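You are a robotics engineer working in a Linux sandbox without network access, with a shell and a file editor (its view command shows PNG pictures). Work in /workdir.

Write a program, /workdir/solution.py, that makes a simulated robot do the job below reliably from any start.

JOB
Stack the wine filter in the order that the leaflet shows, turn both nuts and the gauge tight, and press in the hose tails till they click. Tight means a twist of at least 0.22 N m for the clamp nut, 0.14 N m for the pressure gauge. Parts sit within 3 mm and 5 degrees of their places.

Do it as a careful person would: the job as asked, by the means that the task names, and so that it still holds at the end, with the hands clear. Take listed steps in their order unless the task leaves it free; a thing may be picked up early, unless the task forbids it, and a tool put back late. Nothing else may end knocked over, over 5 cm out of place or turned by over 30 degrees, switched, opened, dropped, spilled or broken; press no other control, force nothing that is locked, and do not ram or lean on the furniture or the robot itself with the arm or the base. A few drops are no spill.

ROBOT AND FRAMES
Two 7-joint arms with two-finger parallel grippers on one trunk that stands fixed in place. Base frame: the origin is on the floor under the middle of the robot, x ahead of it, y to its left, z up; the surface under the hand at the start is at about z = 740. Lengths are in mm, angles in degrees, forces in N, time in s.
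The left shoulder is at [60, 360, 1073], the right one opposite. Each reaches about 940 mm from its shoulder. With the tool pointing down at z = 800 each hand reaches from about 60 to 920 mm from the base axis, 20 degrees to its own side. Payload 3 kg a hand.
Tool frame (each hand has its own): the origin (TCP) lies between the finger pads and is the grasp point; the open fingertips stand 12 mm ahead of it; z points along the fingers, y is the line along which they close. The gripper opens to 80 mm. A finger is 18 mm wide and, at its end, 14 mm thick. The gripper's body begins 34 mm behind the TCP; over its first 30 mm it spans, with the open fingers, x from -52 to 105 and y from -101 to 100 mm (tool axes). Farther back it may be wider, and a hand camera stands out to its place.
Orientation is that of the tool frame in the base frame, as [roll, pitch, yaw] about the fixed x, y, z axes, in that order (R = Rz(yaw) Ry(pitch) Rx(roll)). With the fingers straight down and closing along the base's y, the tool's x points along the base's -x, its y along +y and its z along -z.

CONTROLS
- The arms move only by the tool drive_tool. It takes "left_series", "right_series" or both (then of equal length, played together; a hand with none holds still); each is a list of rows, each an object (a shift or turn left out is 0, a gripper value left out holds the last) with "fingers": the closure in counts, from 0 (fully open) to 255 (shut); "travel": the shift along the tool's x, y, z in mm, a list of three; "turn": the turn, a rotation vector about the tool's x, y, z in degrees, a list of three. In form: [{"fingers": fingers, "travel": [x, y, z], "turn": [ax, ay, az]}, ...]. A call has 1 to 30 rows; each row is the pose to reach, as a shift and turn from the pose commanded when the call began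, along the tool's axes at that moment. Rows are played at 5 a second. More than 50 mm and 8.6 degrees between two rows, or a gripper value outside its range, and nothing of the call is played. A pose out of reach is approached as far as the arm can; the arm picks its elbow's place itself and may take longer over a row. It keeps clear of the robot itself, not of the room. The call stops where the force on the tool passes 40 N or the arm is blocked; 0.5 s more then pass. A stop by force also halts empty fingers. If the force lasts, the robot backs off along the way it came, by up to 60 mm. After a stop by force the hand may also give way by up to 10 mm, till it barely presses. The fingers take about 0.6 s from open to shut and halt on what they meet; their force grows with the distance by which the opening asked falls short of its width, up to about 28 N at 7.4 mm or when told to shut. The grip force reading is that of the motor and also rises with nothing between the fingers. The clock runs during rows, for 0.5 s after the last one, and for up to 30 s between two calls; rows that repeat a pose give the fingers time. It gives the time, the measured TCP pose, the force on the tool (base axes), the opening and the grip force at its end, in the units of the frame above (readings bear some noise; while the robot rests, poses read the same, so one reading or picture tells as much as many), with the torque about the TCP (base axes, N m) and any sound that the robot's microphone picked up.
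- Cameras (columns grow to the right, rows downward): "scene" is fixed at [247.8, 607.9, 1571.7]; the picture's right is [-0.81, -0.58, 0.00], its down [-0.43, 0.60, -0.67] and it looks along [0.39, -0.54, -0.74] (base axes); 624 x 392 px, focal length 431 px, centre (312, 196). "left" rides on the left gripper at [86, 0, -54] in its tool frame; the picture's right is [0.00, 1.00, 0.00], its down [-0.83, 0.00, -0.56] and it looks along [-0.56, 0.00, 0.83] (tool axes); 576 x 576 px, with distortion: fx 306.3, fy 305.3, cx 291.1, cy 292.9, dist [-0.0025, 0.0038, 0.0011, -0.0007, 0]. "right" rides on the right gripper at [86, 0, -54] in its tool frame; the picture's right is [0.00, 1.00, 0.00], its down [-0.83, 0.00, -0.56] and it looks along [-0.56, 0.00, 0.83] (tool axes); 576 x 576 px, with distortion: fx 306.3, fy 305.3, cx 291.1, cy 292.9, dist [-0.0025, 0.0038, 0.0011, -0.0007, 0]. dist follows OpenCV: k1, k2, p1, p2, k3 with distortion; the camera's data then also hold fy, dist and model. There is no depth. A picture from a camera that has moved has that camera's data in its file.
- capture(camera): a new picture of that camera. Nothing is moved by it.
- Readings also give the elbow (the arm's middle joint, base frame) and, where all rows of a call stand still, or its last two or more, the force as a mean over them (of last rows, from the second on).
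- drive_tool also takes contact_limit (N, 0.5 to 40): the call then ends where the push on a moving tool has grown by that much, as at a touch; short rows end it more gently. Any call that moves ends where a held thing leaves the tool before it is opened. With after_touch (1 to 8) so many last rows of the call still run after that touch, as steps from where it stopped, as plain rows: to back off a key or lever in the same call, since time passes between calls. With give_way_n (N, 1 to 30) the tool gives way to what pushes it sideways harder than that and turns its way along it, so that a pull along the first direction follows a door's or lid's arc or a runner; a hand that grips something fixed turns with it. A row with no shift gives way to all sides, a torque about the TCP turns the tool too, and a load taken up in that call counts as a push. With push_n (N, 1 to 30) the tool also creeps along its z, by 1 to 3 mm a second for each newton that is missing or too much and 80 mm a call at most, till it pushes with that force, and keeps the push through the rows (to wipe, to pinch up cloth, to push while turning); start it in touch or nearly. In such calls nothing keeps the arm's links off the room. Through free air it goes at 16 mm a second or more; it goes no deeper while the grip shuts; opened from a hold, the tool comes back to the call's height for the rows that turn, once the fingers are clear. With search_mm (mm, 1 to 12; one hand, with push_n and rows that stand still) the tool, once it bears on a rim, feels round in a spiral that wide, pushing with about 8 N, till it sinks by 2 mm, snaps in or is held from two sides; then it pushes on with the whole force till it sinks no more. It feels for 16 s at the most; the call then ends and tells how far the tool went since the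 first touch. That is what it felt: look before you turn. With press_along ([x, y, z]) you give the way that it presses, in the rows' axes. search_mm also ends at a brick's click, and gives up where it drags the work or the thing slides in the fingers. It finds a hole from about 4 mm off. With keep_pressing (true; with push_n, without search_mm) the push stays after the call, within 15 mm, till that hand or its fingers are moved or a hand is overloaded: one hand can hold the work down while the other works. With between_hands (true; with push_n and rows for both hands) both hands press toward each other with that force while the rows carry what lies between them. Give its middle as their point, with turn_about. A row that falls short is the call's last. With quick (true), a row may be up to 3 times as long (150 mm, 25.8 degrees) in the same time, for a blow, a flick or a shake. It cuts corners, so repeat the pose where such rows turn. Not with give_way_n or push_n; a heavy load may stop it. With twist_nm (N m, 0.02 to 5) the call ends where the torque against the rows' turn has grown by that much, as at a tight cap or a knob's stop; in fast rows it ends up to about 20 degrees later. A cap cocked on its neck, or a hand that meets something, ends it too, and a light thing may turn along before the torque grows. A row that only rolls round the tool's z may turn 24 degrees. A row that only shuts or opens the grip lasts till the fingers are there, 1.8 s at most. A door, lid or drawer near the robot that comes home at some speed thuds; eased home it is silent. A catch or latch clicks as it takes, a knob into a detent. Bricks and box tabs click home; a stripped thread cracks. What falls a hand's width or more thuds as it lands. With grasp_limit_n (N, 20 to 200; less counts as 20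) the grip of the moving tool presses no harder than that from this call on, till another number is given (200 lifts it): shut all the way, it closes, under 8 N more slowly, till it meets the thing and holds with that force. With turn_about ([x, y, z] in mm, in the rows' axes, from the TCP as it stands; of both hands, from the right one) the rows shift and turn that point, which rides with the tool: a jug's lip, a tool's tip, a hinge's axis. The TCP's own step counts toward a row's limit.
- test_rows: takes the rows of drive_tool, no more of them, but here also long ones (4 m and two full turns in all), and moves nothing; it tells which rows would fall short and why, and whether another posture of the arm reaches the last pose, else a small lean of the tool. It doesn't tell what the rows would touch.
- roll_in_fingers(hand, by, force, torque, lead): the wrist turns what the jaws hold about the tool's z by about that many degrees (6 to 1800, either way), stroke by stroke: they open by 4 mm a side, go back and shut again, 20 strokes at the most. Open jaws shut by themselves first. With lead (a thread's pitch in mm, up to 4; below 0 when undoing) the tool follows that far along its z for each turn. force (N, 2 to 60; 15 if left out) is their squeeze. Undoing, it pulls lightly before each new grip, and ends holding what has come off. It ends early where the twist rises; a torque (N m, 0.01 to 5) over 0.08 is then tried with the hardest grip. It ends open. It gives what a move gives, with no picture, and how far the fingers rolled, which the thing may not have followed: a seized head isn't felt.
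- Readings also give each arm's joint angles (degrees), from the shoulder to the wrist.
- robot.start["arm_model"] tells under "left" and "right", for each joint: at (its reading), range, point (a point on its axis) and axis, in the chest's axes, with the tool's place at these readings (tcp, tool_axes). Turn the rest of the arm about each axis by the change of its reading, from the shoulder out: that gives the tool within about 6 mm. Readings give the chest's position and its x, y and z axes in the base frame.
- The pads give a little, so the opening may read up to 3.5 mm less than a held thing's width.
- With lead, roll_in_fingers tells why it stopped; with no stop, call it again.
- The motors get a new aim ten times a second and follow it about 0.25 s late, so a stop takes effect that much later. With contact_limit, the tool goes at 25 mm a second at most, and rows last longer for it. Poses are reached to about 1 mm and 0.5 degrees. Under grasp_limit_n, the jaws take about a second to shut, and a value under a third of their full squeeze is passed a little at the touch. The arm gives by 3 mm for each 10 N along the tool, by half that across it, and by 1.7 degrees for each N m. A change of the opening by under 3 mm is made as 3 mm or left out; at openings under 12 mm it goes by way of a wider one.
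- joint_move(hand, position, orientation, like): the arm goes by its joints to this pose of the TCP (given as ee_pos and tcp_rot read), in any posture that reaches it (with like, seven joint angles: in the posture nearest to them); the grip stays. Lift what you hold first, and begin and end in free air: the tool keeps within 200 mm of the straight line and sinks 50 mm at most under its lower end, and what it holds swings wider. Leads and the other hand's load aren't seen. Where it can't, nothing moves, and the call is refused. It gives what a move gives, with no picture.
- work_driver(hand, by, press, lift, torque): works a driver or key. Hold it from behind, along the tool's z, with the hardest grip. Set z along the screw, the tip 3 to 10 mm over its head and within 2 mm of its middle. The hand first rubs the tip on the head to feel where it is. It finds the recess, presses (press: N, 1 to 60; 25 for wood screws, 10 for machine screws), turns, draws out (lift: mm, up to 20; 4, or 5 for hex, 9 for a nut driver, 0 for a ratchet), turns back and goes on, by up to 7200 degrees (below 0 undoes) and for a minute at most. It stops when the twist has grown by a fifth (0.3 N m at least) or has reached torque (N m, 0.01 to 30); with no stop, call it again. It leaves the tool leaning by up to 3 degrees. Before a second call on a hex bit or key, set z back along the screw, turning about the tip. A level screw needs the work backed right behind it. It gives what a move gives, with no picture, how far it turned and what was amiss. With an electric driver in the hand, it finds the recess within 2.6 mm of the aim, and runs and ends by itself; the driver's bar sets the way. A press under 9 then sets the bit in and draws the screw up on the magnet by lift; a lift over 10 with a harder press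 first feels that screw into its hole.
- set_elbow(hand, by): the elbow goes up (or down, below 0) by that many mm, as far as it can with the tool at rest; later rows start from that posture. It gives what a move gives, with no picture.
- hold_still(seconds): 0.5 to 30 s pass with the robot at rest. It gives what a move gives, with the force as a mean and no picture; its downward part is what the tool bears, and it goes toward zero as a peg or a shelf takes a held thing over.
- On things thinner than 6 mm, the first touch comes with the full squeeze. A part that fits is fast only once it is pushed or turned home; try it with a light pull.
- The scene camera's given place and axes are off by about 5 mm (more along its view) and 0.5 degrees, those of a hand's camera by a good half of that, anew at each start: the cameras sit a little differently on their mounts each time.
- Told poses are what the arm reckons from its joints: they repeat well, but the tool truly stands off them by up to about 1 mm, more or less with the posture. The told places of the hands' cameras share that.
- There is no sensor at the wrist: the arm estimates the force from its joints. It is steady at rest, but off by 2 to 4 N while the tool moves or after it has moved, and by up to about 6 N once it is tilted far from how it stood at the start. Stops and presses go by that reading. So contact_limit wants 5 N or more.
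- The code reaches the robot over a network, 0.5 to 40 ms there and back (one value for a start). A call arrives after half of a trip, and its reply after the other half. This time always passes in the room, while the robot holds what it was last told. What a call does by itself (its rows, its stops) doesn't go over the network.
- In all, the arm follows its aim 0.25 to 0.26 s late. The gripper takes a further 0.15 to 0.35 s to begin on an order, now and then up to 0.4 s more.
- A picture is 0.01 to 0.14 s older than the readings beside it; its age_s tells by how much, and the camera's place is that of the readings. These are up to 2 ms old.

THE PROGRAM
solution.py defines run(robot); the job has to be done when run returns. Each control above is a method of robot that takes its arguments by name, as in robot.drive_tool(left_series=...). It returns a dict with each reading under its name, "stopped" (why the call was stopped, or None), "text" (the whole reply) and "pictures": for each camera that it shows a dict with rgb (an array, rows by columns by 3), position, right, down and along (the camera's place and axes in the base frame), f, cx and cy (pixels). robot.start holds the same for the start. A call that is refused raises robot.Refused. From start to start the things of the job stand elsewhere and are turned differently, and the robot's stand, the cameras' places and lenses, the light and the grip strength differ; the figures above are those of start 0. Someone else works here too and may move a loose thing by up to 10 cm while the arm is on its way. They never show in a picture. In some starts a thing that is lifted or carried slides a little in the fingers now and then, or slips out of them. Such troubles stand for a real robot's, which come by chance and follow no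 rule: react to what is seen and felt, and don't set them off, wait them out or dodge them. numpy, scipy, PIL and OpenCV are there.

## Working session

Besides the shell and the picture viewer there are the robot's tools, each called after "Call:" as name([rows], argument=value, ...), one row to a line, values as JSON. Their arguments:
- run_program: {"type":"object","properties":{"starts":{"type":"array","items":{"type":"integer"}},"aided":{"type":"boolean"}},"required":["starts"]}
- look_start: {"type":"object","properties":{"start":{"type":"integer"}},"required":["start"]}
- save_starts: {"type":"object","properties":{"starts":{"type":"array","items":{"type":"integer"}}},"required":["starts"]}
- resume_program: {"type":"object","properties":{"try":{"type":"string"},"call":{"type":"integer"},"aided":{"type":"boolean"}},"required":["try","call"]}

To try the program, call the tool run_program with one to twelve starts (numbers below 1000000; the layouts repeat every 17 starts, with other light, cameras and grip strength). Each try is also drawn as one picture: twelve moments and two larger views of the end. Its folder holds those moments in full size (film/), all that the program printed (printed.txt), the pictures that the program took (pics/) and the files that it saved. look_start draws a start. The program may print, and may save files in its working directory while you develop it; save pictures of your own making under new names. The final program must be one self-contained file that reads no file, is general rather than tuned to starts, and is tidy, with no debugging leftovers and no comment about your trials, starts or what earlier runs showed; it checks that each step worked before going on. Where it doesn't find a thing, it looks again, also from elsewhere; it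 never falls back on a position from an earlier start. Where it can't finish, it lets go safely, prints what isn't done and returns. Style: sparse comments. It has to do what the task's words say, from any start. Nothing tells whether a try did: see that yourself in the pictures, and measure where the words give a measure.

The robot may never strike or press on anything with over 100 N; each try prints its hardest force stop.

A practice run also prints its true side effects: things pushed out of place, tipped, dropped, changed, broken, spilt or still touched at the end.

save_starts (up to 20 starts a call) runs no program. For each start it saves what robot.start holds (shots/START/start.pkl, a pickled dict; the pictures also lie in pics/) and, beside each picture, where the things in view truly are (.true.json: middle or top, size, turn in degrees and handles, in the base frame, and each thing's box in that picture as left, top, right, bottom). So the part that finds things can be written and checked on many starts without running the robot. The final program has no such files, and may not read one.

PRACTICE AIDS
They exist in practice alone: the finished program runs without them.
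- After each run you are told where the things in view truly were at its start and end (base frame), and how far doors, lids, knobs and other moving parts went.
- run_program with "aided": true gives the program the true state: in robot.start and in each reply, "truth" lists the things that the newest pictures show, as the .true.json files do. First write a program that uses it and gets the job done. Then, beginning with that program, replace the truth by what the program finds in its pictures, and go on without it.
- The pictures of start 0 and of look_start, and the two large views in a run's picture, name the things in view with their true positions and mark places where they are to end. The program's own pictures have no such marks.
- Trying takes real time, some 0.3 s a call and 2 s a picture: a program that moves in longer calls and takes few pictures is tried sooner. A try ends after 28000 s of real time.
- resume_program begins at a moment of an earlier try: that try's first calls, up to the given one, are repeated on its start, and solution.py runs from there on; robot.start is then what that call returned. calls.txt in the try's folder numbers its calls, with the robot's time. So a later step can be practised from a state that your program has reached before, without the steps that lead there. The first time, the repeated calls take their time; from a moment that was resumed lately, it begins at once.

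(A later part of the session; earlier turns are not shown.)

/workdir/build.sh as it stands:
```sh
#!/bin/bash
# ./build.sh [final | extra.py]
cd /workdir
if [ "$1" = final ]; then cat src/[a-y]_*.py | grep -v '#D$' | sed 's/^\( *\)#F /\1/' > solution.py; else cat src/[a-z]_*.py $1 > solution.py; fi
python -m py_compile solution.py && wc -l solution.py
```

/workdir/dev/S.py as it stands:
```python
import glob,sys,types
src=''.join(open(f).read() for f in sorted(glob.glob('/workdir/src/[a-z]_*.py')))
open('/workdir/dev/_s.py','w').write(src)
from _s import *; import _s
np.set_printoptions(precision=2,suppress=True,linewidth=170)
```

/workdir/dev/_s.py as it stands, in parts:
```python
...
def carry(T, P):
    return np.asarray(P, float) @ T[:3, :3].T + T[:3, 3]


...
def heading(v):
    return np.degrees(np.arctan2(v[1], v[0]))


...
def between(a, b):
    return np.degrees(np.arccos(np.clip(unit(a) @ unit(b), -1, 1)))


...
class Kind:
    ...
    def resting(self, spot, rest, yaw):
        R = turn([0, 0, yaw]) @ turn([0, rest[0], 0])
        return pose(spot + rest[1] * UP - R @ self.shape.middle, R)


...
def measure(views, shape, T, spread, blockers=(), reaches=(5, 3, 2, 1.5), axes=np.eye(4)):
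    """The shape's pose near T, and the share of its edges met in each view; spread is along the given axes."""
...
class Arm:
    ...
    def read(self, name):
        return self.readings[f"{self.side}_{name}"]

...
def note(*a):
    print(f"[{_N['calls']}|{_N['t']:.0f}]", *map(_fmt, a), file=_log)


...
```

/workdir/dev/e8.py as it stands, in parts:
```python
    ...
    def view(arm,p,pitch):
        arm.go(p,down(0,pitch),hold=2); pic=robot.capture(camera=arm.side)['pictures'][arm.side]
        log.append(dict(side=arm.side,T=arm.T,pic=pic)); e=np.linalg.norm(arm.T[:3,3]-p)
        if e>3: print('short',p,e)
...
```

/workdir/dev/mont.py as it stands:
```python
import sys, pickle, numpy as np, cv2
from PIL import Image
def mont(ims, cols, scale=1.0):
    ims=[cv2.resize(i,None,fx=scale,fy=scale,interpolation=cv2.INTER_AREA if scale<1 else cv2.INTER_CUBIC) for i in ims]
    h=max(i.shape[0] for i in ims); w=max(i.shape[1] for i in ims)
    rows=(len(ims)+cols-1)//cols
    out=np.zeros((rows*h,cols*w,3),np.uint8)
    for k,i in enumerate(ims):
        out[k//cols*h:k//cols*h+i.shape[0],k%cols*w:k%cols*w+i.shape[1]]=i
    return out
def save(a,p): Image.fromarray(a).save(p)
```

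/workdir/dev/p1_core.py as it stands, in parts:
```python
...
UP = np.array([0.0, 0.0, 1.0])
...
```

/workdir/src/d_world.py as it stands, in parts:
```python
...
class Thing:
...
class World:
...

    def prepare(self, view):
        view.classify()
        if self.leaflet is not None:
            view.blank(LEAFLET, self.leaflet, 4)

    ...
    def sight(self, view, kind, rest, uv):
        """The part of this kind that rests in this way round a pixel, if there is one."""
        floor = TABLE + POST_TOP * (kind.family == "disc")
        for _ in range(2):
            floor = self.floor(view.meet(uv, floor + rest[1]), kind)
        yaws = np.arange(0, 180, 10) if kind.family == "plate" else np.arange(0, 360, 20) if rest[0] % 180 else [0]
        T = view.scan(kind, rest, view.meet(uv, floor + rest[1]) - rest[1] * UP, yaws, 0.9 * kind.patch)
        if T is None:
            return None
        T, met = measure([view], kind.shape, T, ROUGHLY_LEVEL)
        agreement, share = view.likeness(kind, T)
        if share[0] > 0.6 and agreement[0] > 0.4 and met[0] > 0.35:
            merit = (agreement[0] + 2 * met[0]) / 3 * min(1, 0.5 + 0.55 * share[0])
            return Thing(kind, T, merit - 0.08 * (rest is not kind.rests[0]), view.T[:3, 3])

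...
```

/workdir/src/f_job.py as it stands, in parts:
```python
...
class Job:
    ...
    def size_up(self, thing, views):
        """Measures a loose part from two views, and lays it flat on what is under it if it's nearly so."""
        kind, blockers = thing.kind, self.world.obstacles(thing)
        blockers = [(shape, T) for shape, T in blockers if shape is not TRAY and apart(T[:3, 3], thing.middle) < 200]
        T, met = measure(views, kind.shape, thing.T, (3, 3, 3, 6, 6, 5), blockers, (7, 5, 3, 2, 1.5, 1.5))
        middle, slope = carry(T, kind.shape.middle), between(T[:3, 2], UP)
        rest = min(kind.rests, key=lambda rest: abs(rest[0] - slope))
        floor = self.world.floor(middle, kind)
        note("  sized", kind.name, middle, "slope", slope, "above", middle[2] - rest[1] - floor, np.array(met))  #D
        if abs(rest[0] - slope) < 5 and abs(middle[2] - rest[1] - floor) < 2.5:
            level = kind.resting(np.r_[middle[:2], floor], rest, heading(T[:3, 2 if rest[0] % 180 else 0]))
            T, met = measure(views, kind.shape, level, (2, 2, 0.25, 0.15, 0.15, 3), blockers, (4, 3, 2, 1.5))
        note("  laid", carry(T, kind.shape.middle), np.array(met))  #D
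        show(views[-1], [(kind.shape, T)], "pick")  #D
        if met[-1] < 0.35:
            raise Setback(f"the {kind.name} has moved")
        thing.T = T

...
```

```bash
cd /workdir && python - <<'E'
p='src/d_world.py'; s=open(p).read()
s=s.replace('''            return Thing(kind, T, merit - 0.08 * (rest is not kind.rests[0]), view.T[:3, 3])''','''            return Thing(kind, self.settled(kind, T, 8), merit - 0.08 * (rest is not kind.rests[0]), view.T[:3, 3])''')
s=s.replace('''    def prepare(self''','''    def settled(self, kind, T, tolerance):
        """The resting pose that T is nearly in, or else T itself."""
        middle, slope = carry(T, kind.shape.middle), between(T[:3, 2], UP)
        rest, floor = min(kind.rests, key=lambda rest: abs(rest[0] - slope)), self.floor(middle, kind)
        if abs(rest[0] - slope) > tolerance or abs(middle[2] - rest[1] - floor) > tolerance / 2:
            return T
        return kind.resting(np.r_[middle[:2], floor], rest, heading(T[:3, 2] if rest[0] % 180 else T[:3, 0] * T[2, 2]))

    def prepare(self''')
open(p,'w').write(s)
p='src/f_job.py'; s=open(p).read()
a=s.index('        middle, slope = carry(T, kind.shape.middle), between'); b=s.index('        note("  laid"')
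s=s[:a]+'''        note("  sized", kind.name, carry(T, kind.shape.middle), "slope", between(T[:3, 2], UP), np.array(met))  #D
        level = self.world.settled(kind, T, 5)
        if level is not T:
            T, met = measure(views, kind.shape, level, (2, 2, 0.25, 0.15, 0.15, 3), blockers, (4, 3, 2, 1.5))
'''+s[b:]
open(p,'w').write(s)
E
python dev/t_plan.py 0 | grep -v '^left\|^right'; ./build.sh
```

```text
0 white disc [ 665. -349.  759.] 13.1 ('right', [30.0, 0.0, 0.0, 9.0], '[662.83 -50.58 785.  ]y29.8l[-0.01 -0.14]') 0.4
0 blue plate [543. 132. 747.] 6.2 ('right', [23.0, 0.0, 0.0, 9.0], '[662.81 -50.58 786.3 ]y74.6l[-0.01 -0.14]') 0.1
0 white disc [ 601. -386.  759.] 11.7 ('right', [105.0, 0.0, 0.0, 9.0], '[662.79 -50.58 799.8 ]y44.8l[-0.01 -0.14]') 0.2
0 yellow plate [730. 375. 747.] 8.5 ('left', [271.0, 0.0, 0.0, 9.0], '[662.78 -50.58 801.1 ]y-75.1l[-0.01 -0.14]') 0.1
0 black disc [ 601. -455.  759.] 10.8 ('right', [30.0, 0.0, 0.0, 9.0], '[662.76 -50.58 814.6 ]y44.8l[-0.01 -0.14]') 0.2
0 blue plate [548. 310. 747.] 11.8 ('left', [30.0, 0.0, 0.0, 9.0], '[662.74 -50.58 815.9 ]y-75.1l[-0.01 -0.14]') 0.0
0 brown disc [ 664. -419.  759.] 10.3 ('right', [30.0, 0.0, 0.0, 9.0], '[662.72 -50.58 829.4 ]y44.8l[-0.01 -0.14]') 0.4
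0 yellow plate [762.  25. 747.] inf None 0.0
0 brown disc [ 602. -315.  759.] 11.0 ('right', [45.0, 0.0, 0.0, 9.0], '[662.69 -50.57 844.2 ]y44.8l[-0.01 -0.14]') 0.2
0 head plate [ 797. -181.  753.] inf None 0.0
0 spacer [ 856. -355.  748.] 10.7 ('right', [150.0, 10.0, 0.0, 9.0], '[662.9   14.43 860.29]y89.8l[-10.01  -0.09]') 3.8
0 spacer [ 742. -419.  753.] 11.7 ('right', [45.0, 0.0, 0.0, 9.0], '[ 662.38 -115.57  860.31]y29.8l[-0.01 -0.14]') 2.6
0 nut [ 617. -612.  750.] 2.2 ('right', [15.0, 0.0, 0.0, 9.0], '[662.85  14.43 878.09]y29.8l[-0.01 -0.14]') 0.6
0 nut [ 507. -422.  750.] 5.1 ('right', [15.0, 10.0, 0.0, 9.0], '[ 662.34 -115.57  878.11]y22.3l[-3.8   9.12]') 0.3
0 gauge [ 747. -517.  760.] inf None 0.1
0 red tail [ 519. -287.  751.] 25.4 ('right', [195.0, -30.0, 0.0, 9.0], '[596.02   6.57 785.23]y112.2l[-55.55 -22.83]') 2.5
0 green tail [ 859. -484.  751.] 29.6 ('right', [106.0, 45.0, 0.0, 9.0], '[ 594.97 -106.86  785.25]y59.8l[ 38.89 -22.77]') 2.0
1327 solution.py
```

Call:
run_program(starts=[0])

```text
start 0: the program ran to its end; ended at 276 s after 181 calls; force stops 0; side effects: none; picture: runs/011_start0/film.png
truly, at the start (base frame, mm): white filter disc middle [601.0, -385.0, 759.0], turned -90.0 degrees; blue filter plate middle [548.0, 311.0, 747.0], turned 15.0 degrees; white filter disc middle [664.0, -350.0, 759.0], turned -90.0 degrees; yellow filter plate middle [762.0, 24.0, 747.0], turned -90.0 degrees; black filter disc middle [601.0, -455.0, 759.0], turned -90.0 degrees; blue filter plate middle [542.0, 131.0, 747.0], turned 38.0 degrees; brown filter disc middle [601.0, -315.0, 759.0], turned -90.0 degrees; yellow filter plate middle [731.0, 376.0, 747.0], turned -104.0 degrees; brown filter disc middle [664.0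, -420.0, 759.0], turned -90.0 degrees; head plate middle [796.0, -181.0, 753.0], turned -95.0 degrees; spacer middle [742.0, -420.0, 753.0], turned -162.0 degrees; spacer middle [854.0, -355.0, 748.0], turned 146.0 degrees; clamp nut middle [616.0, -611.0, 750.0], turned 69.0 degrees; clamp nut middle [508.0, -421.0, 750.0], turned -66.0 degrees; pressure gauge middle [746.0, -517.0, 760.0], turned 180.0 degrees; red hose tail middle [520.0, -287.0, 751.0], turned 16.0 degrees
truly, at the end (base frame, mm): blue filter plate middle [663.0, -50.0, 809.0], turned -90.0 degrees; yellow filter plate middle [762.0, 24.0, 747.0], turned -90.0 degrees; blue filter plate middle [664.0, -50.0, 779.0], turned 90.0 degrees; brown filter disc middle [601.0, -315.0, 759.0], turned -90.0 degrees; yellow filter plate middle [664.0, -50.0, 794.0], turned -90.0 degrees; brown filter disc middle [663.0, -51.0, 814.0], turned -75.0 degrees; head plate middle [796.0, -181.0, 753.0], turned -95.0 degrees; spacer middle [742.0, -420.0, 753.0], turned -162.0 degrees; spacer middle [854.0, -355.0, 748.0], turned 146.0 degrees; clamp nut middle [616.0, -611.0, 750.0], turned 69.0 degrees; clamp nut middle [508.0, -421.0, 750.0], turned -66.0 degrees; pressure gauge middle [746.0, -517.0, 760.0], turned 180.0 degrees; red hose tail middle [520.0, -287.0, 751.0], turned 16.0 degrees; green hose tail middle [859.0, -481.0, 751.0], turned 108.0 degrees; filter base middle [641.0, -50.0, 809.0], turned -90.0 degrees; leaflet middle [973.0, -17.0, 873.0], turned -98.0 degrees
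Traceback (most recent call last):
  File "solution.py", line 1253, in run
    Job(robot).run()
    ~~~~~~~~~~~~~~^^
  File "solution.py", line 1248, in run
    self.step(KINDS[name])
    ~~~~~~~~~^^^^^^^^^^^^^
  File "solution.py", line 1218, in step
    raise Setback("no plan")
<run_path>.Setback: no plan
```

```bash
cd /workdir && cat > dev/m.py <<'E'
import sys,glob,re; sys.path.insert(0,'/workdir/dev')
from mont import *
d=glob.glob(f'/workdir/runs/{sys.argv[1]}*')[0]; pat=sys.argv[2] if len(sys.argv)>2 else ''; sc=float(sys.argv[3]) if len(sys.argv)>3 else 0.8
fs=[f for f in sorted(glob.glob(d+'/v*.jpg')) if re.search(pat,f.split('/')[-1])]
save(mont([np.array(Image.open(f)) for f in fs[-30:]],min(len(fs),int(1900/480/sc)),sc),'/workdir/view/a.png'); print(len(fs))
E
grep -v '     \. ' runs/011_start0/log.txt | cut -c1-190; sed -n '/PLAN blue/,/checkpoint/p' runs/011_start0/log.txt | head -32 | cut -c1-220; python dev/m.py 011 'hover|placed'
```

```text
[28|46] calibrated left [-1.34 -1.22  2.67] [-0.12  0.01 -0.13] base [662.94 -50.06 740.14]r[-0.02 -0.01 -0.01] [0.78 0.8  0.66 0.81 0.78]
[39|70] calibrated right [-0.27 -0.47  0.22] [-0.1   0.01 -0.36] base [663.01 -49.06 740.24]r[-0.   -0.1   0.09] [0.82 0.85 0.76 0.82 0.78]
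[39|70] world: leaflet [879. -12. 744.]r[ -3.4  -59.93  -5.89] tray [ 691.38 -383.8   738.71]r[-0.04 -0.02  0.01]
[39|70]     white disc [ 664.27 -348.96  759.25] 0 0.97
[39|70]     white disc [ 600.6  -384.59  759.25] 0 0.93
[39|70]     spacer [ 742.38 -418.82  752.9 ] 0 0.93
[39|70]     brown disc [ 664.42 -418.97  759.25] 0 0.92
[39|70]     yellow plate [761.6  25.4 747.4] 0 0.92
[39|70]     yellow plate [731.56 375.63 747.4 ] 0 0.91
[39|70]     blue plate [541.64 132.51 747.4 ] 0 0.90
[39|70]     nut [ 617.04 -610.07  750.  ] 0 0.87
[39|70]     head plate [ 795.88 -180.05  752.85] 0 0.86
[39|70]     nut [ 508.33 -420.26  750.  ] 0 0.85
[39|70]     brown disc [ 600.8  -314.27  759.25] 0 0.83
[39|70]     black disc [ 599.77 -454.33  759.25] 0 0.82
[39|70]     red tail [ 520.05 -286.07  750.8 ] 90 0.81
[39|70]     spacer [ 854.81 -353.59  747.9 ] 0 0.80
[39|70]     blue plate [549.2  310.65 747.4 ] 0 0.77
[39|70]     green tail [ 859.81 -480.16  750.8 ] 90 0.75
[39|70]     gauge [ 746.8  -516.08  760.  ] 90 0.72
[39|70] checkpoint 39 0
[39|70] PLAN white disc [ 664.27 -348.96  759.25] 12.94 (right [90.  0.  0.  9.] [662.94 -49.06 785.24]y30.1l[-0.  -0.1])
[43|87]   sized white disc [ 664.31 -349.2   759.37] slope 0.74 [0.81 0.9 ]
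[43|87]   laid [ 664.31 -349.08  759.17] [0.8  0.86]
[50|97]   in hand [-0.44 -0.03 -0.19] [-0.79 -0.56 -0.01] [0.81]
[50|97]   base [662.75 -49.17 740.17]r[-0.04 -0.01  0.08] moved [-0.25 -0.11 -0.07] [0.69]
[55|102]   over [ 0.01 -0.22  1.83] [-0.22 -0.16 -0.09]
[56|103]   down [-0.09 -0.22  4.63] [-0.18 -0.03  0.01]
[59|106]   base [662.66 -49.13 739.98]r[-0.01 -0.01  0.15] moved [-0.1   0.04 -0.19] [0.84]
[59|106]   placed [ 0.37 -0.12 -1.98] [-0.36  0.8   0.  ] [0.88]
[59|106] checkpoint 59 1
[59|106] PLAN blue plate [542.03 128.85 747.4 ] 6.14 (right [24.94  0.    0.    9.  ] [662.65 -49.12 786.28]y75.0l[-0.01 -0.01])
[63|110]   sized blue plate [542.16 132.28 747.42] slope 0.56 [0.91 0.86]
[63|110]   laid [542.09 132.28 747.51] [0.91 0.84]
[70|120]   in hand [ 0.21 -0.13 -0.19] [-0.18 -0.28  0.4 ] [0.75]
[70|120]   base [662.97 -49.   739.83]r[-0.02 -0.01  0.15] moved [ 0.32  0.13 -0.15] [0.79]
[75|125]   over [0.02 0.24 2.37] [-0.39  0.11 -0.11]
[76|130]   down [0.42 0.14 0.77] [-0.17  0.15 -0.01]
[79|133]   base [663.03 -49.12 740.03]r[-0.01 -0.03  0.13] moved [ 0.06 -0.11  0.2 ] [0.8]
[79|133]   placed [ 0.62  0.4  -0.05] [ 0.31 -1.02 -0.06] [0.83]
[79|133] checkpoint 79 2
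[79|133] PLAN white disc [ 601.17 -384.38  759.25] 11.62 (right [105.   0.   0.   9.] [663.   -49.11 799.83]y45.1l[-0.01 -0.03])
[83|139]   sized white disc [ 601.33 -384.2   759.04] slope 0.40 [0.78 0.88]
[83|139]   laid [ 601.35 -384.25  759.14] [0.77 0.87]
[90|149]   in hand [-0.46 -0.15  0.22] [ 0.22 -0.6   0.  ] [0.78]
[90|149]   base [662.83 -49.12 740.4 ]r[-0.11 -0.    0.17] moved [-0.2  -0.    0.37] [0.72]
[95|154]   over [-0.01  0.19  2.26] [-0.08 -0.   -0.13]
[96|155]   down [0.39 0.19 3.86] [-0.08 -0.   -0.13]
[99|158]   base [662.72 -49.16 740.35]r[ 0.   -0.01  0.14] moved [-0.11 -0.04 -0.05] [0.81]
[99|158]   placed [ 0.01  0.4  -0.62] [-0.05  0.54  0.  ] [0.99]
[99|158] checkpoint 99 3
[99|158] PLAN yellow plate [731.56 375.63 747.4 ] 8.50 (left [271.35   0.     0.     9.  ] [662.7  -49.16 801.45]y-74.7l[ 0.   -0.01])
[104|167]   sized yellow plate [731.34 376.07 747.54] slope 0.50 [0.89 0.84]
[104|167]   laid [731.31 376.1  747.57] [0.89 0.83]
[111|177]   in hand [ 0.08  0.12 -0.17] [ 0.15 -0.23  0.22] [0.7]
[111|177]   base [663.02 -49.96 740.4 ]r[-0.03  0.01  0.02] moved [ 0.3  -0.79  0.05] [0.75]
[116|182]   over [-0.08 -0.37  2.54] [-0.19 -0.12  0.14]
[117|187]   down [0.32 0.13 0.24] [-0.22 -0.03  0.14]
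[120|190]   base [662.68 -49.8  740.46]r[-0.02  0.01  0.02] moved [-0.34  0.15  0.06] [0.73]
[120|190]   placed [ 0.08 -0.15  0.33] [ 0.16 -0.39  0.63] [0.76]
[120|190] checkpoint 120 4
[120|190] PLAN black disc [ 601.01 -454.44  759.25] 10.74 (right [30.  0.  0.  9.] [662.69 -49.78 815.06]y45.0l[-0.02  0.01])
[125|200]   sized black disc [ 600.88 -454.67  758.86] slope 3.68 [0.84 0.66]
[125|200]   laid [ 601.52 -454.33  759.21] [0.86 0.76]
[132|210]   in hand [-0.55 -0.22 -0.02] [ 0.62 -0.91  0.02] [0.63]
[132|210]   base [662.76 -49.16 740.62]r[-0.06 -0.01  0.13] moved [0.08 0.65 0.16] [0.75]
[135|213]   over [0.19 0.01 2.64] [ 0.18  0.01 -0.02]
[136|214]   down [ 0.19 -0.19  4.24] [ 0.18  0.01 -0.02]
[139|217]   base [663.03 -48.99 740.38]r[-0.01 -0.04  0.13] moved [ 0.27  0.16 -0.24] [0.79]
[139|217]   placed [-0.75 -1.37  3.29] [ 1.71 -1.42 -0.  ] [0.83]
[139|217] checkpoint 139 5
[139|217] PLAN blue plate [547.76 312.5  747.4 ] 11.80 (left [30.11  0.    0.    9.  ] [662.98 -48.98 816.28]y-74.7l[-0.01 -0.04])
[144|225]   sized blue plate [547.94 311.43 747.79] slope 0.27 [0.85 0.84]
[144|225]   laid [547.99 311.45 747.71] [0.86 0.84]
[151|236]   in hand [-0.09  0.17  0.08] [ 0.08 -0.21  0.09] [0.69]
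[151|236]   base [663.15 -50.01 740.26]r[-0.02 -0.    0.02] moved [ 0.12 -1.01 -0.12] [0.72]
[156|241]   over [-0.14 -0.07  1.97] [-0.01 -0.33 -0.07]
[157|245]   down [-0.04 -0.27  0.67] [-0.01 -0.33 -0.17]
[160|248]   base [663.14 -49.69 740.15]r[-0.02 -0.01 -0.06] moved [-0.01  0.31 -0.11] [0.74]
[160|248]   placed [-0.22  0.04  1.11] [ 0.48 -0.17  0.79] [0.76]
[160|248] checkpoint 160 6
[160|248] PLAN brown disc [ 665.02 -418.76  759.25] 10.23 (right [30.  0.  0.  9.] [663.12 -49.67 829.55]y44.9l[-0.02 -0.01])
[165|258]   sized brown disc [ 664.82 -418.96  758.92] slope 0.20 [0.82 0.86]
[165|258]   laid [ 664.69 -419.03  759.15] [0.81 0.86]
[172|267]   in hand [-1.14 -0.36  0.32] [ 0.21 -1.22  0.  ] [0.78]
[172|267]   base [662.75 -49.28 740.25]r[-0.08 -0.01  0.14] moved [-0.39  0.41  0.1 ] [0.72]
[177|272]   over [-0.48  0.38  2.41] [ 0.14 -0.08  0.36]
[178|273]   down [0.12 0.48 3.81] [ 0.07 -0.15  0.36]
[181|276]   base [663.01 -48.96 740.06]r[ 0.01 -0.04  0.1 ] moved [ 0.26  0.32 -0.19] [0.8]
[181|276]   placed [ 0.2   0.01 -0.94] [-0.11 -0.02  0.  ] [0.99]
[181|276] checkpoint 181 7
[181|276] PLAN yellow plate [762.11  23.16 747.4 ] inf None
[59|106] PLAN blue plate [542.03 128.85 747.4 ] 6.14 (right [24.94  0.    0.    9.  ] [662.65 -49.12 786.28]y75.0l[-0.01 -0.01])
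[60|108]     . r drive 10 0  [542.4 129.4 870.3]y24.8l[ 0.04 -0.09] F [ 0.7 -1.5  0.9] [0.23 0.22 0.09] w 80.00 0.10 q [-32  53  39]  
[62|110]     . r drive 4   [541.9 131.8 795.8]y23.4l[-0.04  0.09] F [-0.8 -1.   0.3] [0.19 0.11 0.07] w 80.00 0.00 q [-35  48  42]  
[63|110]   sized blue plate [542.16 132.28 747.42] slope 0.56 [0.91 0.86]
[63|110]   laid [542.09 132.28 747.51] [0.91 0.84]
[64|112]     . r drive 3 13  [542.4 132.2 782.4]y23.4l[ 0.25 -0.33] F [-0.8 -1.1  0.4] [0.19 0.   0.09] w 75.70 0.00 q [-36  46  42]  
[65|112]     . r drive 1   [541.9 132.7 774.7]y22.9l[-0.04  0.09] F [-0.8 -1.   0.6] [0.23 0.08 0.02] w 75.70 0.10 q [-35  46  42]  
[66|114]     . r drive 1  {'contact_limit': 8} [542.1 132.3 754.2]y22.9l[-0.04  0.09] F [-0.9 -1.2  1.1] [ 0.26 -0.03  0.18] w 75.70 0.10 q [-38  45  43]  
[67|115]     . r drive 1 255  [542.2 132.2 754.4]y23.2l[-0.04  0.09] F [-1.4 -1.   0.7] [ 0.19 -0.07  0.09] w 57.70 27.60 q [-38  45  43]  
[68|116]     . r drive 1   [542.1 132.2 793.7]y23.2l[-0.08  0.18] F [-0.3 -0.3 -0.8] [0.08 0.19 0.1 ] w 57.70 27.60 q [-35  48  42]  
[69|120]     . r drive 16   [662.2 -48.9 907.6]y74.5l[-0.22 -0.04] F [-0.4 -0.1 -1.6] [-0.01  0.12  0.07] w 57.70 28.30 q [-35  57 -27]  
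[70|120]   in hand [ 0.21 -0.13 -0.19] [-0.18 -0.28  0.4 ] [0.75]
[70|120]   base [662.97 -49.   739.83]r[-0.02 -0.01  0.15] moved [ 0.32  0.13 -0.15] [0.79]
[71|121]     . r drive 2   [662.9 -48.3 899.3]y75.0l[-0.22 -0.04] F [-0.4 -0.1 -0.6] [0.07 0.14 0.15] w 57.70 28.20 q [-35  57 -27]  
[72|122]     . r drive 2   [662.9 -49.6 897.3]y75.5l[-0.61 -0.36] F [-1.  -0.3 -0.2] [0.09 0.08 0.2 ] w 57.70 28.00 q [-36  57 -28]  
[73|123]     . r drive 2   [662.9 -48.3 895.6]y75.0l[-0.92  0.04] F [-0.8  0.1 -0.3] [0.03 0.1  0.08] w 57.70 28.40 q [-36  57 -27]  
[74|124]     . r drive 2   [662.7 -48.6 895.1]y75.0l[-0.22 -0.04] F [-1.  -0.2 -0.7] [0.15 0.09 0.11] w 57.70 28.10 q [-36  56 -27]  
[75|125]     . r drive 2   [662.9 -48.4 895.1]y75.0l[-0.92  0.04] F [-1.3  0.2 -0.9] [0.04 0.04 0.13] w 57.70 27.60 q [-36  57 -27]  
[75|125]   over [0.02 0.24 2.37] [-0.39  0.11 -0.11]
[76|130]     . r drive 3  {'contact_limit': 6} [663.3 -48.5 786.3]y75.1l[-0.7   0.08] F [-0.8  0.2 -0.1] [0.   0.08 0.12] w 57.70 28.30 q [-42  49 -24] stopped in row 3 (right hand): the force on the tool changed by as m
[76|130]   down [0.42 0.14 0.77] [-0.17  0.15 -0.01]
[77|131]     . r drive 1 45  [663.3 -48.5 786.3]y75.1l[-0.7   0.08] F [-0.7  0.3  0. ] [0.   0.06 0.11] w 65.50 0.10 q [-42  49 -24]  
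[78|133]     . r drive 6   [662.8 -48.4 913.5]y75.1l[-0.7   0.08] F [-0.7  0.1  0. ] [0.08 0.1  0.03] w 65.50 0.00 q [-34  58 -28]  
[79|133]   base [663.03 -49.12 740.03]r[-0.01 -0.03  0.13] moved [ 0.06 -0.11  0.2 ] [0.8]
[79|133]   placed [ 0.62  0.4  -0.05] [ 0.31 -1.02 -0.06] [0.83]
[79|133] checkpoint 79 2
[139|217] PLAN blue plate [547.76 312.5  747.4 ] 11.80 (left [30.11  0.    0.    9.  ] [662.98 -48.98 816.28]y-74.7l[-0.01 -0.04])
[140|220]     . r drive 14   [ 401.4 -520.1 1061.4]y-0.1l[-0.2  0.2] F [-0.7 -0.4 -0.5] [0.2  0.12 0.01] w 55.40 0.00 q [  8  61 -32]  
[141|223]     . l drive 11 0  [547.5 312.7 869.3]y30.1l[0. 0.] F [0.  2.4 0.5] [-0.08 -0.17 -0.1 ] w 79.60 0.00 q [-25  33  54]  
[143|225]     . l drive 4   [548.1 311.1 796.7]y30.1l[0. 0.] F [0.3 2.  1.6] [-0.04  0.07 -0.01] w 79.60 0.10 q [-41  27  65]  
[144|225]   sized blue plate [547.94 311.43 747.79] slope 0.27 [0.85 0.84]
[144|225]   laid [547.99 311.45 747.71] [0.86 0.84]
14
```

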